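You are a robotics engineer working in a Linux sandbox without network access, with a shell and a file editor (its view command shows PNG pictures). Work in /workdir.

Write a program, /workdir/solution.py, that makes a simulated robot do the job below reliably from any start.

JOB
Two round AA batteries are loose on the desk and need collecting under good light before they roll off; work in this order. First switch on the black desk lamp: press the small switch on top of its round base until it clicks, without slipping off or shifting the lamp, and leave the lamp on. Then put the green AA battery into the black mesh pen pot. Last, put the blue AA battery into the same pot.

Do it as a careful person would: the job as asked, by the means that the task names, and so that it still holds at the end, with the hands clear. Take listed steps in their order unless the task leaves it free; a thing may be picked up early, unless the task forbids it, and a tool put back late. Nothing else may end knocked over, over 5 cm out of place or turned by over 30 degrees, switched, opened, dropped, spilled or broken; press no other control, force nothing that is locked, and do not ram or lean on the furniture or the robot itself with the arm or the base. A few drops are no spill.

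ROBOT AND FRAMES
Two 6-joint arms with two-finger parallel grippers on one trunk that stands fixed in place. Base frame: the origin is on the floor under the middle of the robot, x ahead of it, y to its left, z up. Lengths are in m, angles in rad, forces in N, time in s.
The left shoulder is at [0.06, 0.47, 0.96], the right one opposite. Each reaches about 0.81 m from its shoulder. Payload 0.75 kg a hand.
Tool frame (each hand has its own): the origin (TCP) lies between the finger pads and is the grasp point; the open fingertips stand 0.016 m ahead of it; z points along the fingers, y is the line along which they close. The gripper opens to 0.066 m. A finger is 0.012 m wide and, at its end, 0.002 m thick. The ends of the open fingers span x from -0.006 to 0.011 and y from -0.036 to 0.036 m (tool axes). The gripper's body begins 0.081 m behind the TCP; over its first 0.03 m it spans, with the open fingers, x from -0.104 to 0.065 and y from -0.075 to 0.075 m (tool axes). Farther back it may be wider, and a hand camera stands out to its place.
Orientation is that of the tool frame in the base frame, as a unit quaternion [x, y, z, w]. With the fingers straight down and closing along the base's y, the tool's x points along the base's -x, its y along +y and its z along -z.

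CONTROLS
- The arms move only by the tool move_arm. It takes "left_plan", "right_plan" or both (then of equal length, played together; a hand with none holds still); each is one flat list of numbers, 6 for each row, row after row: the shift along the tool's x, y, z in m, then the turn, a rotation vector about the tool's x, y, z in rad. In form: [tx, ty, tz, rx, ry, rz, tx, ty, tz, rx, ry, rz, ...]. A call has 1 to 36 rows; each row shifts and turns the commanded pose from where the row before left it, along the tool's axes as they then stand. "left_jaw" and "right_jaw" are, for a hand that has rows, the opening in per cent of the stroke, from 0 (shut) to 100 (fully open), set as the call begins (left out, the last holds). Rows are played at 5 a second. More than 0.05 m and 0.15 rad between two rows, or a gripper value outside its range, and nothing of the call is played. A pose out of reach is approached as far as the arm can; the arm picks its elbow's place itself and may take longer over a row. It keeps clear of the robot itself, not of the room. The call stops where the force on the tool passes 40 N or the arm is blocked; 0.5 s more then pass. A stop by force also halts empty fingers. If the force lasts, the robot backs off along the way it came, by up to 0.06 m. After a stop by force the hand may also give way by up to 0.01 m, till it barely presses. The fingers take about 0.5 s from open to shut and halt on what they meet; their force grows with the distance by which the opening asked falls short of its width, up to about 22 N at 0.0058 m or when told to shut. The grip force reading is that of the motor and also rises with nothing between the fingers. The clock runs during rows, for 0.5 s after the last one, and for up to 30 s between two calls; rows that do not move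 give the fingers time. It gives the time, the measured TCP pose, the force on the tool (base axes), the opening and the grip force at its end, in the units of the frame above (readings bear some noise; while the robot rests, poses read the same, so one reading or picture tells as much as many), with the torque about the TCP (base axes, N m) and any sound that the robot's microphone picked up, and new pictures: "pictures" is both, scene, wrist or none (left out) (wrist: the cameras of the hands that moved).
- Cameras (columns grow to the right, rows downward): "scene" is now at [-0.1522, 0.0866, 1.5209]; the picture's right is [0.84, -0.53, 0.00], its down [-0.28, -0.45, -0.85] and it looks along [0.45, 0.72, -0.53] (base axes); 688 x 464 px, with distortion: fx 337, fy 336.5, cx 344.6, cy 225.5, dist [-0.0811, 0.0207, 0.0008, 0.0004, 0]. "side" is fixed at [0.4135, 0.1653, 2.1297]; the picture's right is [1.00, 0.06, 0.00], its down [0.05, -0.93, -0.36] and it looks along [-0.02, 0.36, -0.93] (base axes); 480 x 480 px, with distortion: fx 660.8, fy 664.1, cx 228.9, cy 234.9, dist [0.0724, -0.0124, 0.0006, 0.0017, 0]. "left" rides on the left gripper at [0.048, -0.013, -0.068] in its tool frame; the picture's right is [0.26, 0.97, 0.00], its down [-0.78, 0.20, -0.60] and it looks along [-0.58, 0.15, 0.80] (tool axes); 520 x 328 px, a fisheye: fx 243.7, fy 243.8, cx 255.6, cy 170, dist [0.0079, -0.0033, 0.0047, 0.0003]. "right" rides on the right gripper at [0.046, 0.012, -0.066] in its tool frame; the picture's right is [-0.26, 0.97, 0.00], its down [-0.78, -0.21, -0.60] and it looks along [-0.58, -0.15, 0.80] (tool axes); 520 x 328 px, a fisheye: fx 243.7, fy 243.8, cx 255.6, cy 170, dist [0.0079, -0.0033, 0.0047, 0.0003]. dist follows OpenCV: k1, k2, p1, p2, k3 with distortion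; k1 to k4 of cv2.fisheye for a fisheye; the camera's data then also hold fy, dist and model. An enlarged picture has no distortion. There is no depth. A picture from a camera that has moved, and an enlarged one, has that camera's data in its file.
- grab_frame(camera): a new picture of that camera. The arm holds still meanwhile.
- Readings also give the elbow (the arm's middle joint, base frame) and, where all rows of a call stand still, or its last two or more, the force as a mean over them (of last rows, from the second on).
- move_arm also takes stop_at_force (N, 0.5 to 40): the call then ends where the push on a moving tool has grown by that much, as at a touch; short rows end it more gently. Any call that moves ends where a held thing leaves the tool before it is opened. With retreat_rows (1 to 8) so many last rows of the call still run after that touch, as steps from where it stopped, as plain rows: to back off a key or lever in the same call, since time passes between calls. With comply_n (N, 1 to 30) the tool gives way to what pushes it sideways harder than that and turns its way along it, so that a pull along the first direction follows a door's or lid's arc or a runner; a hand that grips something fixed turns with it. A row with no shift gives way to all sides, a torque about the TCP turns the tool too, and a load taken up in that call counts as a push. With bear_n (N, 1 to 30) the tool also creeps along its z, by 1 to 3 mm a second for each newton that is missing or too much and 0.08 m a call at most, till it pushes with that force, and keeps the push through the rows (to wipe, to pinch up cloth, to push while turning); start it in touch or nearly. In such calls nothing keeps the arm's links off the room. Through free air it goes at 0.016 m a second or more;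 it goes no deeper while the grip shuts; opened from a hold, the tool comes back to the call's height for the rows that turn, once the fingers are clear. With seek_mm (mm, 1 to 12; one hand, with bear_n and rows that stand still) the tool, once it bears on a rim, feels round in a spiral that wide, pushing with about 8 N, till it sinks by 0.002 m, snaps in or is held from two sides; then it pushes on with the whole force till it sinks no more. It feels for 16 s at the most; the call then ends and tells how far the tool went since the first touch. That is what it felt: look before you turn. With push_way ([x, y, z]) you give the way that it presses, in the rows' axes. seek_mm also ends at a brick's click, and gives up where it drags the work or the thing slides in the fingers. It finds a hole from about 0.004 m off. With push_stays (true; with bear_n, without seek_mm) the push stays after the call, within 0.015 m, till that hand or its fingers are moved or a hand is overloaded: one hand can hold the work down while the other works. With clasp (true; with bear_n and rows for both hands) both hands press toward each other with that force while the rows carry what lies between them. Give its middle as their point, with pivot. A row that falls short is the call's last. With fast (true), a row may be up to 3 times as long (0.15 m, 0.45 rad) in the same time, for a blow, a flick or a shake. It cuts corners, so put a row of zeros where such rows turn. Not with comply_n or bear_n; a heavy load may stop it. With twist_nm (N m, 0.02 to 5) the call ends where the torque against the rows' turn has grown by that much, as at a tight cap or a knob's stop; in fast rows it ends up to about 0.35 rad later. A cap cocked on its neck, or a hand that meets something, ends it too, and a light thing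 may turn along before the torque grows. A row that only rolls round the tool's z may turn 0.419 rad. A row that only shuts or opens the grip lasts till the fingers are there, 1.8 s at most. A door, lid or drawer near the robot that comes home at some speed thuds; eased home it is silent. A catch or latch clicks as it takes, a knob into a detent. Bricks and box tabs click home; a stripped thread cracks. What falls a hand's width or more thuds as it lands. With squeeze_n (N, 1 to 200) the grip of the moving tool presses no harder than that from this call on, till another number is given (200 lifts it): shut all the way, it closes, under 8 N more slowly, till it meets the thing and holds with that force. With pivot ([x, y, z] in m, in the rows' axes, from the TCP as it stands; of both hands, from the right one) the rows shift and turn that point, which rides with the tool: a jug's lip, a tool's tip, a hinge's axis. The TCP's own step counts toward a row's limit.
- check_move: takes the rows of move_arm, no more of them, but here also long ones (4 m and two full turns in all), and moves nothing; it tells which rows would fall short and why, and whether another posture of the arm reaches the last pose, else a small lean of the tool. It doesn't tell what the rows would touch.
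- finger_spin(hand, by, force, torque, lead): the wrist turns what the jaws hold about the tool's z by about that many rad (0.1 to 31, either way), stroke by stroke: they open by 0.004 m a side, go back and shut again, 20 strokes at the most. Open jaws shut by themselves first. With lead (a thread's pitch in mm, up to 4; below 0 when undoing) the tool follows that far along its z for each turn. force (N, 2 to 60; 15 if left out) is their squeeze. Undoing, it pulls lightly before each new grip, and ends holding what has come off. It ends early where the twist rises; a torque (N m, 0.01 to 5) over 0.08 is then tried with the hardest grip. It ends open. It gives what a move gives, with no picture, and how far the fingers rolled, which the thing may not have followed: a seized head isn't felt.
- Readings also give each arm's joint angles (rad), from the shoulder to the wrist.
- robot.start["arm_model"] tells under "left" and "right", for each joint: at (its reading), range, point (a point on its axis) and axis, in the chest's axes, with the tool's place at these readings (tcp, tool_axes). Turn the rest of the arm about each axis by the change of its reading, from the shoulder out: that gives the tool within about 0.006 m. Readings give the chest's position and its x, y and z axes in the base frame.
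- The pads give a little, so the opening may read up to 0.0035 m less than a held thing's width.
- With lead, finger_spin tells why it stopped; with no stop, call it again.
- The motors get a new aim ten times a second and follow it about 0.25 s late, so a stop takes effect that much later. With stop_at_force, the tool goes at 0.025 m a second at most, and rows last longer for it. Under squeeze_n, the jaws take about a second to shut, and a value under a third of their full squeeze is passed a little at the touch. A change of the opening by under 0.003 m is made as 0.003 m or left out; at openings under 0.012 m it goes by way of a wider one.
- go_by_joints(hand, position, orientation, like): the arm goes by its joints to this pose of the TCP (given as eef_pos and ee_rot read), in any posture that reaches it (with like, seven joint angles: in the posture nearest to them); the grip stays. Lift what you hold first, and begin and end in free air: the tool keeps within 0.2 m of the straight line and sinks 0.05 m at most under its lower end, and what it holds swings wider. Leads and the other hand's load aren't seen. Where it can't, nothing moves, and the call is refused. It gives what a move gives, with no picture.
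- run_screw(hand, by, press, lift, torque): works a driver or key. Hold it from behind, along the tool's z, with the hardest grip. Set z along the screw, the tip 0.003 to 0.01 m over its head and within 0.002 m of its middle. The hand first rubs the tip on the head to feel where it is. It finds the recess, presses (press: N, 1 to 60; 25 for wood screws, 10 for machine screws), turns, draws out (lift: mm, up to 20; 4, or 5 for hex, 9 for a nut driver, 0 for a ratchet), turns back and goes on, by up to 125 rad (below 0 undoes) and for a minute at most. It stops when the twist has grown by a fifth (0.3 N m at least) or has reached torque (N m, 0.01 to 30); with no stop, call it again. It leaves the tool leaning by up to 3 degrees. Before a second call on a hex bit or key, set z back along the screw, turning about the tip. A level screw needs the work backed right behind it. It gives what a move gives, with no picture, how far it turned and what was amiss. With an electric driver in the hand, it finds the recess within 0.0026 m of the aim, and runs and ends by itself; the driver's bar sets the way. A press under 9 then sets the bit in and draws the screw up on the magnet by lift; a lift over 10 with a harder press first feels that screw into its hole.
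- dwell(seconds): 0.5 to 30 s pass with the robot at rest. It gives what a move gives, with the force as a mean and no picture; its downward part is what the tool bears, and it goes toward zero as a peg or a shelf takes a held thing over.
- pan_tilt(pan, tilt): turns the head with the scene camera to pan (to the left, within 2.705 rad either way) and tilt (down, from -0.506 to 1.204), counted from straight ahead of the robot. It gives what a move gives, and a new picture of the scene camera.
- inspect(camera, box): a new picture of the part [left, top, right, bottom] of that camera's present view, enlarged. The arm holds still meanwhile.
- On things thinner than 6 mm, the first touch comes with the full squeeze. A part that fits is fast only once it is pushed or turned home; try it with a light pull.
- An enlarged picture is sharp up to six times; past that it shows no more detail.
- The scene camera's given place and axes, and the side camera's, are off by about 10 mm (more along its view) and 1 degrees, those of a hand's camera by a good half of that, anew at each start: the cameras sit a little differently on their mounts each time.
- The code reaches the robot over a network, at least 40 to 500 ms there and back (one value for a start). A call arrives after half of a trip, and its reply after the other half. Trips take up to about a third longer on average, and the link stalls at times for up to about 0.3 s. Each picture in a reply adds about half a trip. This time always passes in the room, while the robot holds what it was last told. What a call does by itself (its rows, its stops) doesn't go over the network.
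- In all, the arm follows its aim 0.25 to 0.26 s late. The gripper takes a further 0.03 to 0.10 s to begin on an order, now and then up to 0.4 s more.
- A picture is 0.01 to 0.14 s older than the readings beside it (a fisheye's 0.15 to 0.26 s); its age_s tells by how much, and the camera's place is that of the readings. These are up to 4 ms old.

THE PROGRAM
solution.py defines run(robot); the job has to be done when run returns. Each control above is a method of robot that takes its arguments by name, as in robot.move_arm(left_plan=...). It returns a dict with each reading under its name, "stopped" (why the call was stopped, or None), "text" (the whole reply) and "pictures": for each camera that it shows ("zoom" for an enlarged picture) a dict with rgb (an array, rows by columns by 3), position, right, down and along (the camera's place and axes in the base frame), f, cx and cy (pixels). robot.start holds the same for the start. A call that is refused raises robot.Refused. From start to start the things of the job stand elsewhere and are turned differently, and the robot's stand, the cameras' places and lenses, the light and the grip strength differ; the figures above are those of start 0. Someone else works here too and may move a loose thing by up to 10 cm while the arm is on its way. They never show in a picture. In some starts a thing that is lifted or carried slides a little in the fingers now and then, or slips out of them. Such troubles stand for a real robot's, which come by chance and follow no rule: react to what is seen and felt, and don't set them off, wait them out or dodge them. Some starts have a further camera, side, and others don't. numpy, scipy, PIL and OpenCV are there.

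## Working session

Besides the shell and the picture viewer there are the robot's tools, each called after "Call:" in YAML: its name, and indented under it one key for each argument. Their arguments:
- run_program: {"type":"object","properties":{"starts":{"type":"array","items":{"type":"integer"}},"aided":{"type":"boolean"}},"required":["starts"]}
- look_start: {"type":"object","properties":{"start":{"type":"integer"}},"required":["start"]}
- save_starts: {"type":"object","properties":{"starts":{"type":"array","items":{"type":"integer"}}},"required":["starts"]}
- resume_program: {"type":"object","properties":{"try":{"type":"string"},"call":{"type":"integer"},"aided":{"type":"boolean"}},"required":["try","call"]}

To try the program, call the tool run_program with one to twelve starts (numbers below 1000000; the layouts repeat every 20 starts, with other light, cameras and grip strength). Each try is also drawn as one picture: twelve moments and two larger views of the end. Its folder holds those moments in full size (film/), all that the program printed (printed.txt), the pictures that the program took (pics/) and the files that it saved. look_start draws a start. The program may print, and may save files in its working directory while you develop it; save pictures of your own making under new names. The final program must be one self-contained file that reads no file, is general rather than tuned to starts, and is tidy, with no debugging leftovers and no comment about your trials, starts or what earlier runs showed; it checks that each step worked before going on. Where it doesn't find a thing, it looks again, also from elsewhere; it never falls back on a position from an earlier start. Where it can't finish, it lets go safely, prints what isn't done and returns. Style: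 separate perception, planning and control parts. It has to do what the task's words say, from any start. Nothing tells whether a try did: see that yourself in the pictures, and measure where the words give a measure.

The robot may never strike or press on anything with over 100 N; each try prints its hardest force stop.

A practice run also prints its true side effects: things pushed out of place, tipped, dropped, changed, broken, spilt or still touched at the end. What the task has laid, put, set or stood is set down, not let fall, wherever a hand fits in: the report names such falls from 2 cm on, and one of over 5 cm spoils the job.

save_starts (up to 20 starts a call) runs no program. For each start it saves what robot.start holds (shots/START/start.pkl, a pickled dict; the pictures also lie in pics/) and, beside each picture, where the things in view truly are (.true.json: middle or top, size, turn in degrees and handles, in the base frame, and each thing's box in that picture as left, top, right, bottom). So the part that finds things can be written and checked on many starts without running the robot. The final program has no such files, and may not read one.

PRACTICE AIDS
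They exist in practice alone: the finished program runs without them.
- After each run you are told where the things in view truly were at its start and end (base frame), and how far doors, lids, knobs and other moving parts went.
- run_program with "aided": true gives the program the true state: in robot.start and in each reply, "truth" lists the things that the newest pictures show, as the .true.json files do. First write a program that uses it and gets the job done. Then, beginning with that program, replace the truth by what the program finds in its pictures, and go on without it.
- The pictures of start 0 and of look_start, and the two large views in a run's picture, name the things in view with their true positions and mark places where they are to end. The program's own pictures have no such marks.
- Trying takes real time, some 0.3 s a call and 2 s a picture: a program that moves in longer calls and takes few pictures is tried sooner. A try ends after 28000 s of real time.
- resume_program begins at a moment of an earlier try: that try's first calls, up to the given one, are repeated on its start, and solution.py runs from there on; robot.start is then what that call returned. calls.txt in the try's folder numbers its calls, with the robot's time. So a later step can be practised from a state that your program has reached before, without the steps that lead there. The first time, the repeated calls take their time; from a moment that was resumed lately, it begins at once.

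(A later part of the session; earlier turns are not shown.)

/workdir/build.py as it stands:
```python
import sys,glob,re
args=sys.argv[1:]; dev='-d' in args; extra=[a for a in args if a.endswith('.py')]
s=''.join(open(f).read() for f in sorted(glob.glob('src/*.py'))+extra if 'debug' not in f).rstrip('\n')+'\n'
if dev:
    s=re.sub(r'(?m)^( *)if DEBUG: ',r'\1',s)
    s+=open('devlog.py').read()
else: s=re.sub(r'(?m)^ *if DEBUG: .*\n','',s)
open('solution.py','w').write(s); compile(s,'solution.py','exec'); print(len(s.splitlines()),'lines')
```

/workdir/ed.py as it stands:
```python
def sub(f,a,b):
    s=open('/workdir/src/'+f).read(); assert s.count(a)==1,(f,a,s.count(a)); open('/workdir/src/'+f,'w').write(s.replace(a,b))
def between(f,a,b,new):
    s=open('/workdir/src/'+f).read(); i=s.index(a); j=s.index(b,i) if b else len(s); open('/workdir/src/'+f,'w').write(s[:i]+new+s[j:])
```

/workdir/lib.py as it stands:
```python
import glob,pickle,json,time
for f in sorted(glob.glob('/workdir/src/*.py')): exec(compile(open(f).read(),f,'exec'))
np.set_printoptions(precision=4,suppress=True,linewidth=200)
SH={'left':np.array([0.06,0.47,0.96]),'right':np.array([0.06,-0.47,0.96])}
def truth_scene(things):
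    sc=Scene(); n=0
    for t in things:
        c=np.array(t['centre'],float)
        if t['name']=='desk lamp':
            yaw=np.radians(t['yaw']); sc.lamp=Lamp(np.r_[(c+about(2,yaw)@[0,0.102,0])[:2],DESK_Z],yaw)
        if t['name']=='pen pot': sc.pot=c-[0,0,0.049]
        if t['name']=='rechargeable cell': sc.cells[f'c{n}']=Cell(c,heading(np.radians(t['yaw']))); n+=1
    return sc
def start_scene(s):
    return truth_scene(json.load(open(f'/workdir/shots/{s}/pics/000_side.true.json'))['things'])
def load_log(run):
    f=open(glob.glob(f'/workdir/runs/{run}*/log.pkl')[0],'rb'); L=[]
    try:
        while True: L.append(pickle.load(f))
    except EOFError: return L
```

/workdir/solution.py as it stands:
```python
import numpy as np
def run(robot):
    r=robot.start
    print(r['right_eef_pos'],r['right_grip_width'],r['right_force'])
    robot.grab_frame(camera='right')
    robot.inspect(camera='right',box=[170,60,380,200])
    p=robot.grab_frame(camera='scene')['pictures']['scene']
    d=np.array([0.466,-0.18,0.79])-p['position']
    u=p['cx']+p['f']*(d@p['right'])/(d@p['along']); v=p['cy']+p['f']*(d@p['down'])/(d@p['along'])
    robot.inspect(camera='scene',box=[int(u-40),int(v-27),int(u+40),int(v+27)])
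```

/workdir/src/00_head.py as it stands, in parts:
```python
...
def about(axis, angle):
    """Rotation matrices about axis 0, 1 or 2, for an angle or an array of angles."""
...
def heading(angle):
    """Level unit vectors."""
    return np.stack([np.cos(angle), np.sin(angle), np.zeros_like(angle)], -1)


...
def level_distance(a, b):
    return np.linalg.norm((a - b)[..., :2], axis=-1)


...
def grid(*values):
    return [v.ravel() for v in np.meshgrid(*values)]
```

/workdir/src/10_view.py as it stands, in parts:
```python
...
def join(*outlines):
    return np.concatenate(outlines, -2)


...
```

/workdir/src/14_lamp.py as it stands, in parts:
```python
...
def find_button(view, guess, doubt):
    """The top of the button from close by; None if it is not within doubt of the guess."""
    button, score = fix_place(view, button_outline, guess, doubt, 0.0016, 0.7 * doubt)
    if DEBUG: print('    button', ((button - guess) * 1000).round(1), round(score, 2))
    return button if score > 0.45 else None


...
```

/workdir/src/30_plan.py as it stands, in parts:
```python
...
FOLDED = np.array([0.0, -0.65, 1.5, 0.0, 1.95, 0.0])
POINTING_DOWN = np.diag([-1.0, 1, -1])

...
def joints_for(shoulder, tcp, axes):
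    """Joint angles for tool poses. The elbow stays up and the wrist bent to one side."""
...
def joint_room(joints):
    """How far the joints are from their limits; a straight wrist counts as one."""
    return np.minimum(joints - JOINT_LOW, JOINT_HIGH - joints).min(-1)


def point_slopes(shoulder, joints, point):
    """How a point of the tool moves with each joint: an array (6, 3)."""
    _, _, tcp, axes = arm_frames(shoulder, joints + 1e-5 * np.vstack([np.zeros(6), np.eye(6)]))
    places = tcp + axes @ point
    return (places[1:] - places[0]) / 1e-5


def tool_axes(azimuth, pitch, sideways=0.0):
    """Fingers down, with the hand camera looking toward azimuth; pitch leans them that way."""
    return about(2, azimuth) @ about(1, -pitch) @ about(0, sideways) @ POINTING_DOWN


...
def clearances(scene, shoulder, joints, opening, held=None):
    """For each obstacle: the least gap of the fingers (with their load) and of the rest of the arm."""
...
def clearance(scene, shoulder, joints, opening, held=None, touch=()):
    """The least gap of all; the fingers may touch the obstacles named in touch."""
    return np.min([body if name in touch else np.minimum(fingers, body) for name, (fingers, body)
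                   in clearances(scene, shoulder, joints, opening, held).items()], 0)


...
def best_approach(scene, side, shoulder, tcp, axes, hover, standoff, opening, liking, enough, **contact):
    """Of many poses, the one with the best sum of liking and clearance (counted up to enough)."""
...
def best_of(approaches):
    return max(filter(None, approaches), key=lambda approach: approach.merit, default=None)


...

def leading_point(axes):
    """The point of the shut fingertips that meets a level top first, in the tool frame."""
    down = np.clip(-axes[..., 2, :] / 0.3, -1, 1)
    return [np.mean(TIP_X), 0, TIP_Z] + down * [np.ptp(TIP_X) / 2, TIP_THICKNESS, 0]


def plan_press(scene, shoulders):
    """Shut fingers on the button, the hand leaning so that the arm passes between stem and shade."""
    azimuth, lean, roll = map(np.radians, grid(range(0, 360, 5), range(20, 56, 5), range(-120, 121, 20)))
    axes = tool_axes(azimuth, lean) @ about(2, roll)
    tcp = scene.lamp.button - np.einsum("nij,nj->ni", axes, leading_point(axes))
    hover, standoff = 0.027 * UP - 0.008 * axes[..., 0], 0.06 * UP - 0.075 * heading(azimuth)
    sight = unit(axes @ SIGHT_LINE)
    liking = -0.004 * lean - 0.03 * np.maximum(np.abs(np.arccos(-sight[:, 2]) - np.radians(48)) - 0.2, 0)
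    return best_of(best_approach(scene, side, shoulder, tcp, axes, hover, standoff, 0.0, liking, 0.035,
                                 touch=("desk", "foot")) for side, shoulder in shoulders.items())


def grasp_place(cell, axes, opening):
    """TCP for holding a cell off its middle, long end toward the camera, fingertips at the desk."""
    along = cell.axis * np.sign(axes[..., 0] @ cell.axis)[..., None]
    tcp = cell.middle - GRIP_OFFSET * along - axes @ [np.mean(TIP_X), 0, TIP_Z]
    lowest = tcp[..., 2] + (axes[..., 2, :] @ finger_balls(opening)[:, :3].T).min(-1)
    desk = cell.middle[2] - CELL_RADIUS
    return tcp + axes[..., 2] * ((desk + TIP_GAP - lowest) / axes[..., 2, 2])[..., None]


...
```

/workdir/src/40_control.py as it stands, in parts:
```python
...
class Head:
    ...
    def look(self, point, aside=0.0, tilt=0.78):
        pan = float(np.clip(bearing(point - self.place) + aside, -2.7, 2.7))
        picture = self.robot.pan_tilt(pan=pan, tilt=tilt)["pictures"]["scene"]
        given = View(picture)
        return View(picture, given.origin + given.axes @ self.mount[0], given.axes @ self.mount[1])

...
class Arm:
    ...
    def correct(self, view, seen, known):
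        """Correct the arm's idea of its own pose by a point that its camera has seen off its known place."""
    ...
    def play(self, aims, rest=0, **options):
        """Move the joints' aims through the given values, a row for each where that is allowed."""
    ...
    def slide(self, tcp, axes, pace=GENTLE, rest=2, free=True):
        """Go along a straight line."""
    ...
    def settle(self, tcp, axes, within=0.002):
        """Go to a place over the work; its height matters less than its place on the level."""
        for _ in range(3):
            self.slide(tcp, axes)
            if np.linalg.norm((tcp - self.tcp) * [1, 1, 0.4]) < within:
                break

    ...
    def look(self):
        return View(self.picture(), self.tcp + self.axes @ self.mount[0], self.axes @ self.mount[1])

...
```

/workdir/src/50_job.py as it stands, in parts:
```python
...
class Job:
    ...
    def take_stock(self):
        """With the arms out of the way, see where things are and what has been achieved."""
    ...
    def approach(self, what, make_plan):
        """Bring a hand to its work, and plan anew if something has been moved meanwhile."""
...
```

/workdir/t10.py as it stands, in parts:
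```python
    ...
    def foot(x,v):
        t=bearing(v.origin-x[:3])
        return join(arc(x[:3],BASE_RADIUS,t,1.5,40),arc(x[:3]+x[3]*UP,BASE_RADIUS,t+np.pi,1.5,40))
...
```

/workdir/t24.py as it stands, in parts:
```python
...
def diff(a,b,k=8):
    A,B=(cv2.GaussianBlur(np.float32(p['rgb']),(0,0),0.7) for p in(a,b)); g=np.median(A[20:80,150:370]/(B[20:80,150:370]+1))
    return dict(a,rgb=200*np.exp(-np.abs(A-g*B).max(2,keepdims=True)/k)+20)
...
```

View /workdir/t.png

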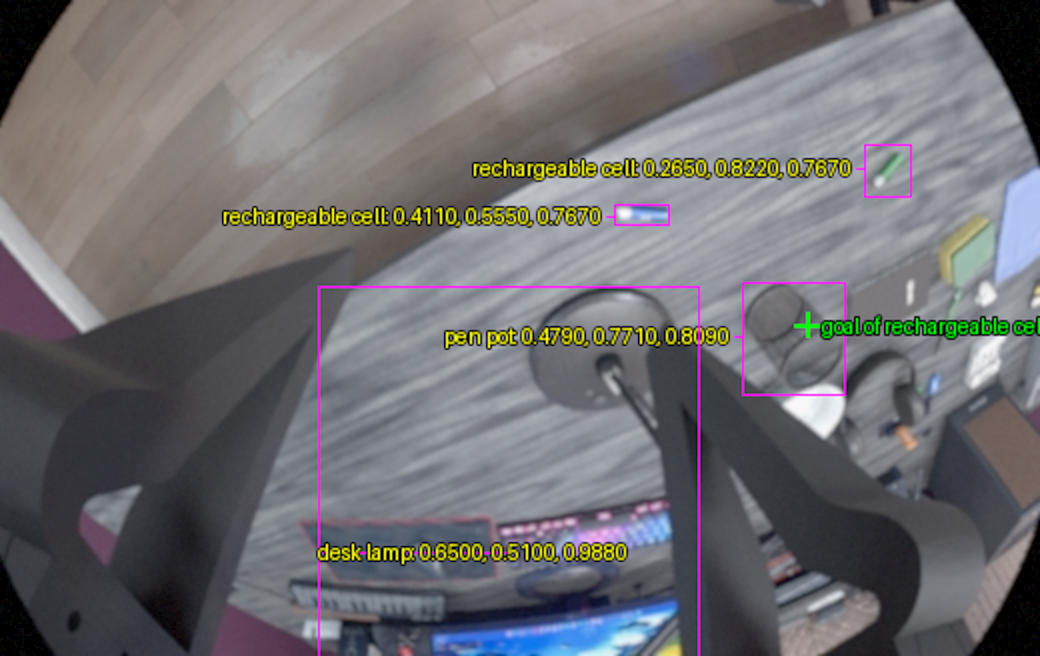

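```bash
cd /workdir && cat > t32.py <<'E'
from lib import *
seen=set()
for s in range(20):
    sc=start_scene(s); key=tuple(float(v) for v in sc.lamp.foot.round(2))
    if key in seen: continue
    seen.add(key); side='left' if s==0 else 'right'; print(s,key[:2])
    for rl in (-110,-130,-150,180,150,130,110):
      out=[]
      for ln in range(15,51,5):
        az=np.radians(np.arange(0,360,2.5))
        axes=tool_axes(az,np.radians(ln))@about(2,np.radians(rl))
        tcp=sc.lamp.button-np.einsum('nij,nj->ni',axes,leading_point(axes))
        q=joints_for(SH[side],tcp[:,None]+np.array([0,0.02])[:,None]*UP,axes[:,None]); ok=joint_room(q).min(1)>0
        if not ok.any(): out.append(f'{"-":15}'); continue
        C=clearances(sc,SH[side],q[ok],0.0)
        G={n:(b if n in('desk','foot') else np.minimum(f,b)).min(1) for n,(f,b) in C.items()}
        g=np.min(list(G.values()),0); i=g.argmax(); w=min(G,key=lambda n:G[n][i])
        out.append(f"{ln}:{g[i]*1000:3.0f}{w[:2]}/{np.degrees(az[ok][i]):3.0f}/{q[ok][i,0,4]:.1f}")
      print(f'  {rl:5}',' '.join(out))
E
python3 t32.py
```

```text
0 (0.58, 0.58)
   -110 15:  6st/ 88/1.3 20:  5st/ 82/1.2 25:  5st/ 95/1.3 30: 11st/ 95/1.4 35: 17st/ 92/1.3 40: 24st/ 92/1.4 45: 24st/ 92/1.4 50: 23st/ 90/1.4
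   -130 15:  1st/ 68/1.1 20: -4st/ 63/1.0 25:  1st/ 92/1.3 30:  8st/ 92/1.3 35: 14st/ 92/1.3 40: 21st/ 92/1.4 45: 21st/ 92/1.4 50: 20st/ 90/1.4
   -150 15: -6st/ 53/1.0 20: -6st/ 92/1.3 25:  1st/ 92/1.3 30:  9st/ 92/1.3 35: 14st/ 92/1.3 40: 20st/ 92/1.4 45: 21st/ 92/1.4 50: 19de/ 90/1.4
    180 15: -6st/ 90/1.3 20:  3st/ 92/1.3 25: 11st/ 92/1.3 30: 18st/ 92/1.3 35: 24st/ 92/1.3 40: 24st/ 92/1.4 45: 23de/ 92/1.4 50:  9de/ 68/0.9
    150 15:  7st/ 80/1.2 20:  4st/ 75/1.1 25:  2st/ 68/1.0 30:  7st/ 92/1.3 35: 13st/ 92/1.4 40: 18st/ 90/1.3 45: 20st/ 90/1.4 50: 19de/ 90/1.4
    130 15:  2st/ 60/1.1 20: -1st/ 55/0.9 25:  1st/ 90/1.3 30:  7st/ 92/1.3 35: 12st/ 92/1.4 40: 18st/ 92/1.4 45: 19st/ 90/1.4 50: 19fo/ 90/1.4
    110 15: -0st/ 42/1.0 20: -5st/ 40/0.8 25:  0st/ 90/1.3 30:  6st/ 90/1.3 35: 11st/ 90/1.3 40: 15st/ 90/1.3 45: 20st/ 90/1.4 50: 19fo/ 90/1.4
1 (0.47, -0.15)
   -110 15:  9st/ 35/0.7 20:  9st/ 28/0.6 25:  7st/ 20/0.5 30: 12sh/ 53/0.4 35:  1sh/135/1.6 40: 22sh/ 50/0.3 45: 25st/ 53/0.3 50: 27st/ 55/0.4
   -130 15:  8sh/160/1.5 20: -0sh/148/1.5 25:  3st/ 50/0.5 30:  6st/ 45/0.3 35: 11sh/ 55/0.4 40: 22st/ 50/0.3 45: 23sh/ 55/0.4 50: 25sh/ 58/0.5
   -150 15:  7sh/158/1.5 20:  3st/ 63/0.7 25:  5sh/ 58/0.6 30: 11sh/ 53/0.4 35: 17st/ 50/0.3 40: 21st/ 50/0.3 45: 24sh/ 55/0.4 50: 19de/ 63/0.5
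    180 15:  9st/ 60/0.8 20:  9sh/ 55/0.7 25: 12sh/ 50/0.5 30: 16sh/ 48/0.4 35: 19sh/ 48/0.3 40: 22sh/ 50/0.3 45: 23de/ 48/0.3 50:  9de/ 25/0.3
    150 15:  7sh/155/1.5 20:  4st/ 30/0.6 25:  5st/ 55/0.5 30:  9sh/ 53/0.4 35: 15st/ 50/0.3 40: 21sh/ 50/0.3 45: 23st/ 53/0.3 50: 19de/ 60/0.5
    130 15:  8sh/155/1.5 20:  5st/ 58/0.7 25:  7st/ 53/0.5 30:  9st/ 50/0.4 35: 15st/ 50/0.3 40: 20sh/ 50/0.3 45: 22st/ 53/0.3 50: 24sh/ 58/0.5
    110 15:  7st/152/1.5 20:  3sh/ 60/0.7 25:  5st/ 53/0.5 30: 10st/ 50/0.4 35: 14sh/ 50/0.3 40: 20sh/ 50/0.3 45: 25sh/ 53/0.3 50: 25fo/ 55/0.4
6 (0.42, -0.1)
   -110 15: 10st/ 38/0.7 20:  9st/ 30/0.6 25:  7st/ 22/0.5 30: 10sh/ 50/0.3 35:  2st/ 25/0.3 40: 10sh/ 58/0.3 45: 18sh/ 55/0.3 50: 25st/ 53/0.4
   -130 15:  2st/ 22/0.7 20:  1sh/ 60/0.6 25:  3st/ 53/0.5 30:  8st/ 50/0.3 35:  1sh/ 60/0.3 40: 10sh/ 58/0.3 45: 18sh/ 55/0.3 50: 23sh/ 55/0.4
   -150 15: -3sh/ 75/0.8 20: -7st/ 48/0.6 25: -2st/ 45/0.4 30:  3st/ 42/0.3 35:  7sh/ 55/0.3 40: 10sh/ 58/0.3 45: 18sh/ 55/0.3 50: 19de/ 55/0.4
    180 15:  4st/ 58/0.7 20:  5sh/ 53/0.6 25:  8st/ 48/0.4 30: 13st/ 45/0.3 35:  6sh/ 55/0.3 40: 10sh/ 58/0.3 45: 17sh/ 55/0.3 50:  9de/ 32/0.3
    150 15:  6st/ 38/0.7 20:  4st/ 32/0.6 25:  3sh/ 53/0.5 30:  7sh/ 50/0.3 35:  5sh/ 55/0.3 40:  8sh/ 58/0.3 45: 16sh/ 55/0.3 50: 19de/ 48/0.3
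    130 15:  2st/ 18/0.7 20:  1st/ 55/0.6 25:  4st/ 50/0.4 30:  7sh/ 50/0.3 35:  5sh/ 55/0.3 40:  9sh/ 58/0.3 45: 16sh/ 55/0.3 50: 22st/ 53/0.4
    110 15: -1st/  0/0.8 20: -1st/ 55/0.6 25:  2st/ 50/0.4 30:  6st/ 48/0.3 35:  4sh/ 55/0.3 40:  8sh/ 58/0.3 45: 16sh/ 55/0.3 50: 22fo/ 53/0.4
7 (0.42, -0.15)
   -110 15:  9st/ 35/0.6 20:  9st/ 28/0.5 25:  7st/ 20/0.4 30: 10st/ 48/0.3 35: -0st/ 18/0.3 40: 11sh/ 53/0.3 45: 23sh/ 48/0.3 50: 24st/ 48/0.4
   -130 15:  2st/198/1.5 20:  3sh/205/1.6 25:  3st/ 50/0.4 30: -8sh/ 63/0.4 35:  2sh/ 55/0.3 40: 10sh/ 53/0.3 45: 21st/ 48/0.3 50: 22st/ 50/0.4
   -150 15:  3st/220/1.5 20:  4st/230/1.6 25: -1sh/ 58/0.4 30:  4sh/ 53/0.3 35:  3sh/ 55/0.3 40: 11sh/ 53/0.3 45: 21st/ 48/0.3 50: 19de/ 45/0.4
    180 15:  6st/205/1.5 20:  7st/212/1.7 25:  9sh/ 48/0.4 30:  9sh/ 48/0.3 35:  5sh/ 53/0.2 40: 10sh/ 53/0.3 45: 22sh/ 48/0.3 50:  9de/ 22/0.4
    150 15:  7st/ 35/0.6 20:  4st/ 30/0.5 25:  3st/ 50/0.4 30:  7st/ 48/0.3 35:  4sh/ 53/0.2 40:  9sh/ 53/0.3 45: 21st/ 48/0.3 50: 19de/ 50/0.4
    130 15:  2st/ 63/0.7 20:  2sh/ 55/0.5 25:  5sh/ 50/0.4 30:  7st/ 48/0.3 35:  4sh/ 53/0.2 40:  9sh/ 53/0.3 45: 20st/ 48/0.3 50: 21sh/ 50/0.4
    110 15:  4st/210/1.5 20:  7st/222/1.6 25:  3st/ 50/0.4 30:  7sh/ 48/0.3 35:  3sh/ 53/0.2 40:  8sh/ 53/0.3 45: 21sh/ 48/0.3 50: 21sh/ 50/0.4
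9 (0.42, -0.2)
   -110 15:  9st/ 35/0.6 20:  9st/ 28/0.4 25:  9st/202/1.7 30:  8sh/200/1.8 35: 12sh/ 50/0.3 40: 19sh/ 48/0.3 45: 24sh/ 48/0.4 50: 24st/ 48/0.5
   -130 15:  7st/155/1.2 20:  8st/182/1.5 25:  9st/200/1.7 30:  9sh/200/1.8 35: 12sh/ 50/0.3 40: 18sh/ 48/0.3 45: 21st/ 48/0.4 50: 22st/ 50/0.5
   -150 15:  6st/155/1.2 20:  8sh/180/1.5 25:  7st/200/1.7 30: 11st/ 50/0.3 35: 12sh/ 50/0.3 40: 19sh/ 48/0.3 45: 21st/ 48/0.4 50: 19de/ 48/0.5
    180 15: 12sh/ 63/0.7 20: 10sh/ 55/0.5 25: 12sh/ 50/0.4 30: 14sh/ 48/0.3 35: 11sh/ 50/0.3 40: 18sh/ 48/0.3 45: 23st/ 45/0.4 50:  9de/ 42/0.5
    150 15:  7st/ 35/0.6 20:  8sh/178/1.5 25:  9sh/198/1.7 30:  8st/ 50/0.3 35: 10sh/ 50/0.3 40: 16sh/ 48/0.3 45: 21st/ 48/0.4 50: 19de/ 45/0.5
    130 15:  7st/150/1.2 20:  8st/178/1.5 25:  9sh/198/1.7 30:  9sh/ 50/0.3 35: 10sh/ 50/0.3 40: 16sh/ 48/0.3 45: 20st/ 48/0.4 50: 21sh/ 50/0.5
    110 15:  7st/148/1.2 20:  8sh/175/1.4 25:  8st/198/1.7 30:  9sh/198/1.8 35:  9sh/ 50/0.3 40: 16sh/ 48/0.3 45: 22sh/ 48/0.4 50: 21sh/ 50/0.5
16 (0.42, -0.05)
   -110 15:  9st/ 35/0.8 20:  9st/ 28/0.7 25:  7st/ 20/0.6 30:  9st/ 45/0.4 35:  9st/ 35/0.3 40:  9st/ 28/0.3 45: 13st/ 28/0.3 50: 23sh/ 55/0.3
   -130 15:  2st/ 20/0.9 20: -1st/ 12/0.8 25:  1st/ 48/0.5 30:  6st/ 45/0.4 35:  6sh/ 53/0.2 40:  4sh/ 60/0.3 45: 11sh/ 60/0.3 50: 23sh/ 55/0.3
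   -150 15: -6st/358/1.0 20: -3st/ 53/0.7 25:  1st/ 48/0.5 30:  7st/ 45/0.4 35:  3st/ 35/0.2 40:  4sh/ 60/0.3 45: 11sh/ 60/0.3 50: 19de/ 53/0.3
    180 15: -4sh/ 55/0.8 20: -5sh/ 55/0.7 25: -3sh/ 53/0.5 30:  6st/ 38/0.4 35: 10st/ 35/0.2 40:  8st/ 28/0.3 45: 14st/ 28/0.3 50:  9de/ 58/0.3
    150 15:  7st/ 35/0.8 20:  2st/ 35/0.7 25:  1st/ 45/0.5 30:  6st/ 45/0.4 35:  5sh/ 53/0.2 40:  4st/ 28/0.3 45: 11sh/130/1.5 50: 19de/ 53/0.3
    130 15:  0st/ 18/0.9 20: -3sh/ 50/0.7 25:  1st/ 45/0.5 30:  5st/ 45/0.4 35:  5sh/ 53/0.2 40:  3sh/ 60/0.3 45: 10sh/130/1.5 50: 23st/ 53/0.3
    110 15: -2st/  0/0.9 20: -3st/ 48/0.7 25:  0st/ 45/0.5 30:  5sh/ 45/0.4 35:  4sh/ 53/0.2 40:  2sh/ 60/0.3 45: 10sh/130/1.5 50: 23fo/ 53/0.3
```

```bash
cd /workdir && cat ed.py && python3 - <<'E'
from ed import *
between('30_plan.py','def leading_point','def grasp_place','''def leading_point(axes):
    """The hard corner of the shut fingertips that meets a level top first, in the tool frame."""
    return [TIP_X[1], 0, TIP_Z] - np.sign(axes[..., 2, 1:2]) * [0, TIP_THICKNESS, 0]


def plan_press(scene, shoulders):
    """A corner of the shut fingers on the button, the hand leaning so that the arm passes under the shade."""
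    azimuth, lean, roll = map(np.radians, grid(np.arange(0, 360, 2.5), np.arange(30, 51, 2.5), ROLLS))
    axes = tool_axes(azimuth, lean) @ about(2, roll)
    tcp = scene.lamp.button - np.einsum("nij,nj->ni", axes, leading_point(axes))
    hover, standoff = 0.027 * UP - 0.008 * axes[..., 0], 0.06 * UP - 0.075 * heading(azimuth)
    return best_of(best_approach(scene, side, shoulder, tcp, axes, hover, standoff, 0.0, -0.02 * lean, 0.035,
                                 touch=("desk", "foot")) for side, shoulder in shoulders.items())


''')
sub('30_plan.py','POINTING_DOWN = np','ROLLS = [-115, 115]\nPOINTING_DOWN = np')
E
cat > t29.py <<'E'
from lib import *
for s in (0,1,6,7,9,10,16):
    sc=start_scene(s); out=[]
    for r in (115,135,160):
        ROLLS[:]=[-r,r]
        p=plan_press(sc,SH)
        if p is None: out.append('   none   '); continue
        way=p.tcp+np.array([0*p.hover,p.hover/2,p.hover,(p.hover+p.standoff)/2,p.standoff])
        q=joints_for(SH[p.side],way,p.axes[None]); g=clearance(sc,SH[p.side],q,0.0,touch=('desk','foot'))
        out.append(f"{p.side[0]} j5 {q[0,4]:.2f} j6 {q[0,5]:+.1f} gap {(g*1000).round()} up {p.axes[2].round(2)}")
    print(s,' | '.join(out))
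E
python3 t29.py
```

```text
def sub(f,a,b):
    s=open('/workdir/src/'+f).read(); assert s.count(a)==1,(f,a,s.count(a)); open('/workdir/src/'+f,'w').write(s.replace(a,b))
def between(f,a,b,new):
    s=open('/workdir/src/'+f).read(); i=s.index(a); j=s.index(b,i) if b else len(s); open('/workdir/src/'+f,'w').write(s[:i]+new+s[j:])
0 l j5 1.22 j6 +0.2 gap [20. 26. 32. 48. 62.] up [ 0.3   0.64 -0.71] | l j5 1.27 j6 +0.5 gap [22. 27. 33. 49. 62.] up [ 0.5   0.5  -0.71] | l j5 1.20 j6 +1.0 gap [21. 27. 33. 46. 61.] up [ 0.63  0.23 -0.74]
1 r j5 0.25 j6 -0.3 gap [26. 32. 27. 34. 42.] up [ 0.3   0.64 -0.71] | r j5 0.46 j6 -0.0 gap [25. 29. 25. 31. 41.] up [ 0.54  0.54 -0.64] | r j5 0.25 j6 +0.7 gap [25. 31. 28. 32. 38.] up [ 0.63  0.23 -0.74]
6 r j5 0.37 j6 -0.7 gap [21. 27. 22. 32. 45.] up [ 0.32  0.69 -0.64] | r j5 0.39 j6 -0.3 gap [22. 25. 22. 31. 44.] up [ 0.54  0.54 -0.64] | r j5 0.27 j6 +1.0 gap [21. 24. 26. 32. 39.] up [ 0.66 -0.24 -0.71]
7 r j5 0.35 j6 -0.8 gap [21. 26. 24. 33. 47.] up [ 0.31  0.67 -0.68] | r j5 0.29 j6 -0.4 gap [23. 26. 25. 33. 44.] up [ 0.5   0.5  -0.71] | r j5 0.29 j6 -0.1 gap [21. 28. 33. 41. 52.] up [ 0.66  0.24 -0.71]
9 r j5 0.34 j6 -0.8 gap [23. 29. 25. 35. 47.] up [ 0.3   0.64 -0.71] | r j5 0.37 j6 -0.4 gap [23. 27. 25. 33. 44.] up [ 0.5   0.5  -0.71] | r j5 0.35 j6 -0.1 gap [21. 27. 33. 46. 58.] up [ 0.66  0.24 -0.71]
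10 r j5 0.36 j6 -0.8 gap [20. 25. 21. 31. 45.] up [ 0.32  0.69 -0.64] | r j5 0.42 j6 +1.3 gap [22. 21. 22. 29. 38.] up [ 0.54 -0.54 -0.64] | r j5 0.27 j6 -1.0 gap [16. 22. 26. 40. 56.] up [ 0.66  0.24 -0.71]
16 r j5 0.37 j6 +1.9 gap [22. 22. 22. 27. 33.] up [ 0.32 -0.69 -0.64] | r j5 0.30 j6 -0.3 gap [23. 25. 24. 32. 43.] up [ 0.54  0.54 -0.64] | r j5 0.25 j6 -1.6 gap [16. 21. 25. 40. 60.] up [ 0.63  0.23 -0.74]
```

```bash
cd /workdir && sed -i 's/for rl in (-110,-130,-150,180,150,130,110)/for rl in (-70,-50,-25,0,25,50,70)/; s/range(15,51,5)/range(25,51,5)/' t32.py && python3 t32.py | grep -v XXX | head -50; sed -i 's/(115,135,160)/(70,50,25)/' t29.py; python3 t29.py
```

```text
0 (0.58, 0.58)
    -70 25:-11st/ 90/1.2 30: -6st/ 85/1.2 35: -4st/ 78/1.1 40:  4st/295/1.3 45:  4st/298/1.3 50:  7st/298/1.3
    -50 25: -7st/298/1.3 30: -2st/300/1.2 35: -7st/310/1.1 40:  4st/ 95/1.4 45: 16st/ 95/1.4 50: 17st/ 92/1.4
    -25 25:  1st/ 78/1.1 30: -1st/ 68/0.9 35: -4st/ 92/1.3 40:  5st/ 92/1.4 45: 15st/ 92/1.4 50: 18fo/ 92/1.4
      0 25:  3st/ 92/1.3 30: 11st/ 92/1.3 35: 19st/ 92/1.3 40: 25st/ 92/1.4 45: 19fo/ 92/1.4 50: 11fo/ 90/1.4
     25 25: -3st/ 90/1.3 30:  4st/ 90/1.3 35: 11st/ 90/1.3 40: 17st/ 90/1.3 45: 18fo/ 90/1.4 50: 11fo/ 90/1.4
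     50 25: -0st/ 88/1.3 30:  6st/ 88/1.3 35: 15st/ 90/1.3 40: 20st/ 90/1.3 45: 22fo/ 90/1.4 50: 13fo/ 88/1.3
     70 25: 13st/ 88/1.3 30: 17st/ 88/1.3 35: 21st/ 88/1.3 40: 27st/ 88/1.3 45: 28st/ 88/1.3 50: 22fo/ 78/1.1
1 (0.47, -0.15)
    -70 25:  8st/ 60/0.6 30: 12st/ 55/0.4 35: 17sh/ 53/0.3 40: 20st/ 53/0.3 45: -0st/ 18/0.3 50: 24sh/ 60/0.5
    -50 25: -4st/ 72/0.7 30: -1st/ 65/0.5 35:  5st/ 60/0.4 40: 14sh/ 58/0.4 45: 21sh/ 58/0.4 50: 14st/ 42/0.3
    -25 25:  1st/ 32/0.5 30: -1st/ 22/0.4 35:  2st/ 60/0.4 40: 11sh/ 58/0.4 45: 21sh/ 55/0.4 50: 23sh/ 58/0.5
      0 25:  9st/ 53/0.5 30: 12sh/ 50/0.4 35: 17sh/ 48/0.3 40: 18sh/ 50/0.3 45: 20fo/ 53/0.3 50: 18fo/ 60/0.5
     25 25:  4sh/ 58/0.6 30:  8st/ 50/0.4 35: 13st/ 48/0.3 40: 17sh/ 50/0.3 45: 21fo/ 53/0.3 50: 18sh/ 60/0.5
     50 25:  5st/ 53/0.5 30:  9st/ 48/0.4 35: 15st/ 45/0.3 40: 16sh/ 50/0.3 45: 22fo/ 50/0.3 50: 17sh/ 60/0.5
     70 25: 13st/ 42/0.5 30: 15st/ 40/0.3 35: 16sh/ 45/0.3 40: 16sh/ 50/0.3 45: 26sh/ 48/0.3 50: 22fo/ 55/0.4
6 (0.42, -0.1)
    -70 25:  2sh/ 60/0.5 30:  7sh/ 55/0.3 35:  9sh/ 55/0.2 40: -4st/ 22/0.3 45:  3st/ 25/0.3 50: 22sh/ 58/0.4
    -50 25:-10st/ 70/0.6 30: -5sh/ 65/0.5 35:  2sh/ 60/0.3 40: 10sh/ 58/0.3 45: -2sh/ 72/0.5 50: 18st/ 53/0.4
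    -25 25:  1st/ 35/0.5 30: -1st/ 25/0.4 35: -0st/ 58/0.3 40:  7sh/ 58/0.3 45: 16sh/ 55/0.3 50: 15sh/ 60/0.4
      0 25:  4sh/ 53/0.5 30:  8st/ 48/0.3 35:  6sh/ 53/0.2 40:  6sh/ 58/0.3 45: 15sh/ 55/0.3 50: 16fo/ 58/0.4
     25 25:  0sh/ 55/0.5 30:  5sh/ 50/0.3 35:  5sh/ 53/0.2 40:  5sh/ 58/0.3 45: 14sh/ 55/0.3 50: 15sh/ 58/0.4
     50 25:  2sh/ 50/0.5 30:  6st/ 45/0.3 35:  3sh/ 53/0.2 40:  4sh/ 58/0.3 45: 12sh/ 55/0.3 50: 15fo/ 55/0.4
     70 25:  8st/ 40/0.4 30: 13st/ 40/0.3 35:  3sh/ 53/0.2 40:  7sh/ 55/0.2 45: 11sh/ 55/0.3 50: 22fo/ 50/0.3
7 (0.42, -0.15)
    -70 25:  4st/ 58/0.4 30:  8sh/ 53/0.3 35:  6sh/ 55/0.3 40: -5st/ 20/0.3 45: 20st/ 50/0.3 50: 21st/ 53/0.4
    -50 25: -2st/248/1.7 30: -5sh/ 63/0.4 35:  1sh/ 58/0.3 40:  8st/ 53/0.2 45:-18st/298/1.5 50: 19st/ 53/0.4
    -25 25:  1st/ 32/0.4 30: -1st/ 22/0.3 35: -0st/ 55/0.3 40:  8sh/ 53/0.2 45: 17sh/ 50/0.3 50:  6st/ 30/0.4
      0 25:  6st/ 50/0.4 30:  8sh/ 48/0.3 35:  3sh/ 53/0.3 40:  7sh/ 53/0.2 45: 16sh/ 50/0.3 50: 14fo/ 53/0.4
     25 25:  1st/ 53/0.4 30:  6st/ 48/0.3 35:  2sh/ 53/0.3 40:  5sh/ 53/0.3 45: 18sh/ 48/0.3 50: 15sh/ 53/0.4
     50 25:  2sh/ 50/0.4 30:  7sh/ 45/0.3 35: -1sh/ 53/0.3 40:  4sh/ 53/0.3 45: 17sh/ 48/0.3 50: 14fo/ 50/0.4
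     70 25: 11st/ 40/0.4 30:  9sh/ 42/0.2 35: -1sh/ 53/0.3 40:  4sh/ 53/0.3 45: 16sh/ 48/0.3 50: 22fo/ 42/0.4
9 (0.42, -0.2)
    -70 25:  9sh/202/1.6 30: 15sh/212/1.8 35: 16st/ 50/0.2 40: -7st/ 15/0.3 45: 20st/ 50/0.4 50: 21st/ 53/0.5
    -50 25:  8sh/198/1.6 30: 10st/208/1.8 35:  2st/ 58/0.4 40: -5sh/ 68/0.5 45:  6st/ 42/0.3 50: 19st/ 53/0.5
    -25 25:  6st/198/1.6 30: 10sh/202/1.8 35:  1st/ 58/0.4 40:  9st/ 53/0.3 45: 14sh/ 53/0.4 50:  1st/ 25/0.4
      0 25:  9st/ 53/0.4 30: 11sh/ 50/0.3 35: 10sh/ 50/0.3 40: 16sh/ 48/0.3 45: 19fo/ 48/0.4 50: 14fo/ 53/0.5
     25 25:  4sh/ 58/0.5 30:  8st/ 50/0.3 35:  9sh/ 50/0.3 40: 14sh/ 48/0.3 45: 18sh/ 48/0.4 50: 15fo/ 53/0.5
     50 25:  5st/ 53/0.4 30:  9st/ 48/0.3 35:  6sh/ 50/0.3 40: 12sh/ 48/0.3 45: 22fo/ 42/0.3 50: 14fo/ 50/0.5
     70 25: 13st/ 42/0.3 30: 15sh/202/1.8 35:  8sh/ 48/0.2 40: 11sh/ 48/0.3 45: 27sh/ 40/0.3 50: 22fo/ 40/0.5
16 (0.42, -0.05)
    -70 25: -1sh/ 55/0.5 30:  5st/ 50/0.4 35:  8sh/ 53/0.2 40:  6sh/ 60/0.2 45:  7st/ 30/0.2 50: 23st/ 55/0.3
    -50 25: -8sh/142/1.5 30: -6sh/140/1.5 35:  2sh/ 58/0.3 40:  4sh/ 60/0.3 45: 10sh/ 60/0.3 50: 15sh/132/1.5
    -25 25:  1st/ 32/0.6 30: -1st/ 22/0.5 35: -0st/ 55/0.3 40:  1sh/ 60/0.3 45:  8sh/ 60/0.3 50: 17sh/ 58/0.3
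      0 25:  1sh/ 48/0.5 30:  5sh/ 45/0.4 35:  9st/ 40/0.2 40:  2st/ 28/0.3 45:  9st/ 28/0.3 50: 17sh/ 58/0.3
     25 25: -2st/ 48/0.5 30:  4sh/ 45/0.4 35:  7st/ 40/0.2 40:  3sh/132/1.5 45:  6sh/130/1.5 50: 17fo/ 55/0.3
     50 25: -0st/ 42/0.5 30:  4sh/ 42/0.4 35:  9st/ 38/0.2 40:  5st/ 28/0.3 45:  8st/ 28/0.3 50: 16sh/ 58/0.3
     70 25:  5st/ 35/0.5 30: 10st/ 35/0.4 35: 15st/ 35/0.2 40: 11st/ 28/0.3 45:  9sh/128/1.4 50: 22fo/ 32/0.3
0 l j5 1.18 j6 -0.6 gap [26. 29. 32. 47. 67.] up [-0.25  0.69 -0.68] | l j5 1.26 j6 -1.0 gap [21. 25. 29. 48. 48.] up [-0.45  0.54 -0.71] | l j5 1.26 j6 -2.4 gap [14. 17. 17. 45. 67.] up [-0.69 -0.32 -0.64]
1 r j5 0.29 j6 -1.2 gap [26. 32. 25. 33. 43.] up [-0.25  0.69 -0.68] | r j5 0.34 j6 -1.4 gap [18. 26. 19. 25. 34.] up [-0.47  0.56 -0.68] | r j5 0.43 j6 -2.8 gap [23. 27. 23. 26. 34.] up [-0.69 -0.32 -0.64]
6 r j5 0.33 j6 -2.2 gap [21. 26. 29. 45. 66.] up [-0.26  0.72 -0.64] | r j5 0.33 j6 +2.7 gap [17. 20. 25. 36. 45.] up [-0.49 -0.59 -0.64] | r j5 0.37 j6 -2.1 gap [15. 18. 14. 20. 32.] up [-0.69  0.32 -0.64]
7 r j5 0.40 j6 -2.1 gap [19. 22. 25. 44. 64.] up [-0.26  0.72 -0.64] | r j5 0.41 j6 +2.6 gap [17. 20. 25. 34. 44.] up [-0.49 -0.59 -0.64] | r j5 0.42 j6 -2.2 gap [14. 18. 15. 22. 32.] up [-0.69  0.32 -0.64]
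9 r j5 0.38 j6 -1.7 gap [26. 32. 27. 39. 54.] up [-0.25  0.69 -0.68] | r j5 0.37 j6 -2.0 gap [17. 26. 28. 39. 51.] up [-0.47  0.56 -0.68] | r j5 0.42 j6 -2.2 gap [16. 21. 15. 23. 31.] up [-0.67  0.31 -0.68]
10 r j5 0.33 j6 -2.2 gap [22. 28. 31. 46. 66.] up [-0.26  0.72 -0.64] | r j5 0.33 j6 +2.7 gap [18. 21. 26. 30. 40.] up [-0.49 -0.59 -0.64] | r j5 0.33 j6 +2.3 gap [ 6.  7.  7. 39. 64.] up [-0.69 -0.32 -0.64]
16 r j5 0.31 j6 -2.6 gap [21. 25. 28. 45. 66.] up [-0.26  0.72 -0.64] | r j5 0.26 j6 +2.8 gap [ 8. 13. 18. 42. 48.] up [-0.45  0.54 -0.71] | r j5 0.31 j6 +1.9 gap [ 6.  7.  7. 39. 64.] up [-0.69 -0.32 -0.64]
```

```bash
cd /workdir && cat > exp4.py <<'E'


def leading_point(axes):
    x = np.where(axes[..., 2, 0:1] < 0, TIP_X[1], -0.003)
    return x * [1, 0, 0] + [0, 0, TIP_Z] - np.sign(axes[..., 2, 1:2]) * [0, TIP_THICKNESS, 0]


def _run(robot):
    job = Job(robot)
    job.take_stock()
    JOINT_LOW[4] = 0.36
    for rolls in ([70], [115]):
        ROLLS[:] = rolls
        arm, plan = job.approach("the lamp's switch", lambda: plan_press(job.scene, job.shoulders))
        print("Done variant", rolls, joints_for(arm.shoulder, plan.tcp, plan.axes).round(2), 'up', plan.axes[2].round(2))
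        out, button = [], job.scene.lamp.button
        for i in range(12):
            try:
                for doubt, step in ((0.04, plan.hover), (0.015, 0.013 * UP), (0.007, 0.011 * UP))[(i > 0):]:
                    view = arm.look()
                    seen = find_button(view, button, doubt)
                    if seen is not None:
                        arm.correct(view, seen, button)
                    if doubt < 0.01 and level_distance(arm.tcp, plan.tcp) < 0.002:
                        break
                    arm.settle(plan.tcp + step, plan.axes, within=0.004)
                arm.slide(plan.tcp - 0.001 * UP, plan.axes, CREEP, free=False)
                qs, n = [arm.joints], 0
                if "click" not in arm.heard:
                    rest, per_newton = arm.aim, point_slopes(arm.shoulder, arm.joints, leading_point(plan.axes)) @ -UP / JOINT_STIFFNESS
                    for force in np.arange(1.5, 14, 1.5):
                        arm.play([rest + force * per_newton], rest=1); qs.append(arm.joints); n += 1
                        if "click" in arm.heard: break
                    print('    at click', ((arm.tcp - plan.tcp) * 1000).round(1))
                    arm.play([rest])
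                out.append(f"{n}:{np.abs(np.diff(qs, axis=0)[:, 3]).max() * 1000:.0f}" if n else "0")
            except Trouble as t:
                out.append("STOP")
            arm.slide(arm.tcp + 0.008 * UP, arm.axes, 0.6 * GENTLE)
            arm.slide(plan.tcp + plan.hover, plan.axes)
        robot.grab_frame(camera="scene")
        print("Done  ", out, [t['centre'] for t in robot.last_truth if t['name'] == 'desk lamp'])
        job.take_stock()
E
python3 build.py -d && cat exp4.py >> solution.py
```

```text
1450 lines
```

Call:
run_program:
  starts: [72,69,66]
  aided: true

```text
start 72: the program ran to its end; ended at 379 s after 279 calls; force stops 0; side effects: none; picture: runs/021_start72/film.png
truly, at the start (base frame, m): desk lamp switch middle [0.467, -0.177, 0.782], slid to -0.0 (shut 0.0, open 0.002); rechargeable cell middle [0.422, 0.126, 0.767], turned -47.0 degrees; pen pot middle [0.514, 0.036, 0.809], turned 157.0 degrees; rechargeable cell middle [0.3, -0.161, 0.767], turned 123.0 degrees; desk lamp middle [0.42, -0.249, 0.988], turned 0.0 degrees
truly, at the end (base frame, m): desk lamp switch middle [0.467, -0.177, 0.782], slid to -0.0 (shut 0.0, open 0.002); rechargeable cell middle [0.422, 0.126, 0.767], turned -47.0 degrees; pen pot middle [0.514, 0.036, 0.809], turned 157.0 degrees; rechargeable cell middle [0.3, -0.161, 0.767], turned 123.0 degrees
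truly, parts that move: desk lamp switch slides from 0 (shut) to 2 (open) mm: -0 at the start, -0 to 2 on the way, -0 at the end; fn key slides from 0 (shut) to 4 (open) mm: -0 at the start, -0 to -0 on the way, -0 at the end; right control key slides from 0 (shut) to 4 (open) mm: -0 at the start, -0 to -0 on the way, -0 at the end; menu key slides from 0 (shut) to 4 (open) mm: -0 at the start, -0 to -0 on the way, -0 at the end; left key slides from 0 (shut) to 4 (open) mm: -0 at the start, -0 to -0 on the way, -0 at the end; down key slides from 0 (shut) to 4 (open) mm: -0 at the start, -0 to -0 on the way, -0 at the end; right key slides from 0 (shut) to 4 (open) mm: -0 at the start, -0 to -0 on the way, -0 at the end; space key slides from 0 (shut) to 4 (open) mm: -0 at the start, -0 to -0 on the way, -0 at the end
Done variant [70] [ 0.5   0.52  2.12  2.5   0.42 -1.53] up [-0.26  0.72 -0.64]
Done   ['1:2', '2:21', '3:15', '2:8', '3:26', '3:17', '3:8', '3:16', '2:10', '1:19', '2:8', '2:7'] [[0.42, -0.249, 0.988]]
Done variant [115] [ 0.51  0.52  2.12  2.45  0.44 -0.73] up [ 0.32  0.69 -0.64]
Done   ['1:13', '3:7', '2:13', '1:0', '2:10', '2:9', '0', '0', '1:6', '0', '0', '0'] [[0.42, -0.249, 0.988]]

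start 69: the program ran to its end; ended at 380 s after 263 calls; force stops 0; side effects: none; picture: runs/021_start69/film.png
truly, at the start (base frame, m): desk lamp switch middle [0.467, -0.227, 0.782], slid to -0.0 (shut 0.0, open 0.002); rechargeable cell middle [0.258, -0.002, 0.767], turned 153.0 degrees; pen pot middle [0.488, 0.041, 0.809], turned -140.0 degrees; rechargeable cell middle [0.326, 0.043, 0.767], turned -148.0 degrees; desk lamp middle [0.42, -0.299, 0.988], turned 0.0 degrees; notebook middle [0.56, 0.19, 0.766], turned -2.0 degrees; sponge middle [0.55, 0.34, 0.776]; water bowl middle [0.66, 0.003, 0.786], turned -90.0 degrees
truly, at the end (base frame, m): desk lamp switch middle [0.467, -0.227, 0.782], slid to -0.0 (shut 0.0, open 0.002); rechargeable cell middle [0.258, -0.002, 0.767], turned 153.0 degrees; pen pot middle [0.488, 0.041, 0.809], turned -140.0 degrees; rechargeable cell middle [0.326, 0.043, 0.767], turned -148.0 degrees
truly, parts that move: desk lamp switch slides from 0 (shut) to 2 (open) mm: -0 at the start, -0 to 2 on the way, -0 at the end; fn key slides from 0 (shut) to 4 (open) mm: -0 at the start, -0 to -0 on the way, -0 at the end; right control key slides from 0 (shut) to 4 (open) mm: -0 at the start, -0 to -0 on the way, -0 at the end; menu key slides from 0 (shut) to 4 (open) mm: -0 at the start, -0 to -0 on the way, -0 at the end; left key slides from 0 (shut) to 4 (open) mm: -0 at the start, -0 to -0 on the way, -0 at the end; down key slides from 0 (shut) to 4 (open) mm: -0 at the start, -0 to -0 on the way, -0 at the end; right key slides from 0 (shut) to 4 (open) mm: -0 at the start, -0 to -0 on the way, -0 at the end; space key slides from 0 (shut) to 4 (open) mm: -0 at the start, -0 to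 -0 on the way, -0 at the end
Done variant [70] [ 0.45  0.47  2.24  2.78  0.46 -1.73] up [-0.26  0.72 -0.64]
Done   ['1:1', '3:15', '2:16', '2:11', '2:6', '2:3', '3:16', '2:15', '2:6', '3:16', '3:7', '2:1'] [[0.42, -0.299, 0.988]]
Done variant [115] [ 0.38  0.49  2.21  2.31  0.52 -0.71] up [ 0.32  0.69 -0.64]
Done   ['3:16', '0', '0', '0', '0', '0', '0', '0', '0', '0', '0', '0'] [[0.42, -0.3, 0.988]]

start 66: the program ran to its end; ended at 377 s after 288 calls; force stops 1, the hardest at 40 N; side effects: none; picture: runs/021_start66/film.png
truly, at the start (base frame, m): desk lamp switch middle [0.47, -0.129, 0.782], slid to -0.0 (shut 0.0, open 0.002); rechargeable cell middle [0.298, 0.061, 0.767], turned 146.0 degrees; pen pot middle [0.527, 0.088, 0.809], turned -156.0 degrees; rechargeable cell middle [0.27, -0.075, 0.767], turned 54.0 degrees; desk lamp middle [0.427, -0.203, 0.988], turned 3.0 degrees; notebook middle [0.56, 0.29, 0.766], turned -2.0 degrees; water bowl middle [0.66, 0.103, 0.786], turned -90.0 degrees
truly, at the end (base frame, m): desk lamp switch middle [0.468, -0.131, 0.782], slid to -0.0 (shut 0.0, open 0.002); rechargeable cell middle [0.298, 0.061, 0.767], turned 146.0 degrees; pen pot middle [0.527, 0.088, 0.809], turned -156.0 degrees; rechargeable cell middle [0.27, -0.075, 0.767], turned 54.0 degrees
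truly, parts that move: desk lamp switch slides from 0 (shut) to 2 (open) mm: -0 at the start, -0 to 2 on the way, -0 at the end; fn key slides from 0 (shut) to 4 (open) mm: -0 at the start, -0 to -0 on the way, -0 at the end; menu key slides from 0 (shut) to 4 (open) mm: -0 at the start, -0 to -0 on the way, -0 at the end; right control key slides from 0 (shut) to 4 (open) mm: -0 at the start, -0 to -0 on the way, -0 at the end; left key slides from 0 (shut) to 4 (open) mm: -0 at the start, -0 to -0 on the way, -0 at the end; down key slides from 0 (shut) to 4 (open) mm: -0 at the start, -0 to -0 on the way, -0 at the end; space key slides from 0 (shut) to 4 (open) mm: -0 at the start, -0 to -0 on the way, -0 at the end; right key slides from 0 (shut) to 4 (open) mm: -0 at the start, -0 to -0 on the way, -0 at the end
Done variant [70] [ 0.81  0.58  1.98 -2.14  0.42 -2.57] up [-0.26  0.72 -0.64]
Done   ['1:1', '1:14', '2:28', '3:17', 'STOP', '3:16', '3:17', '2:16', '2:4', '2:24', '3:28', '3:27'] [[0.425, -0.206, 0.988]]
Done variant [115] [ 0.56  0.58  1.99  2.19  0.41 -0.52] up [ 0.32  0.69 -0.64]
Done   ['1:17', '3:23', '2:7', '1:22', '0', '0', '0', '0', '0', '0', '1:2', '3:27'] [[0.425, -0.206, 0.988]]
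```

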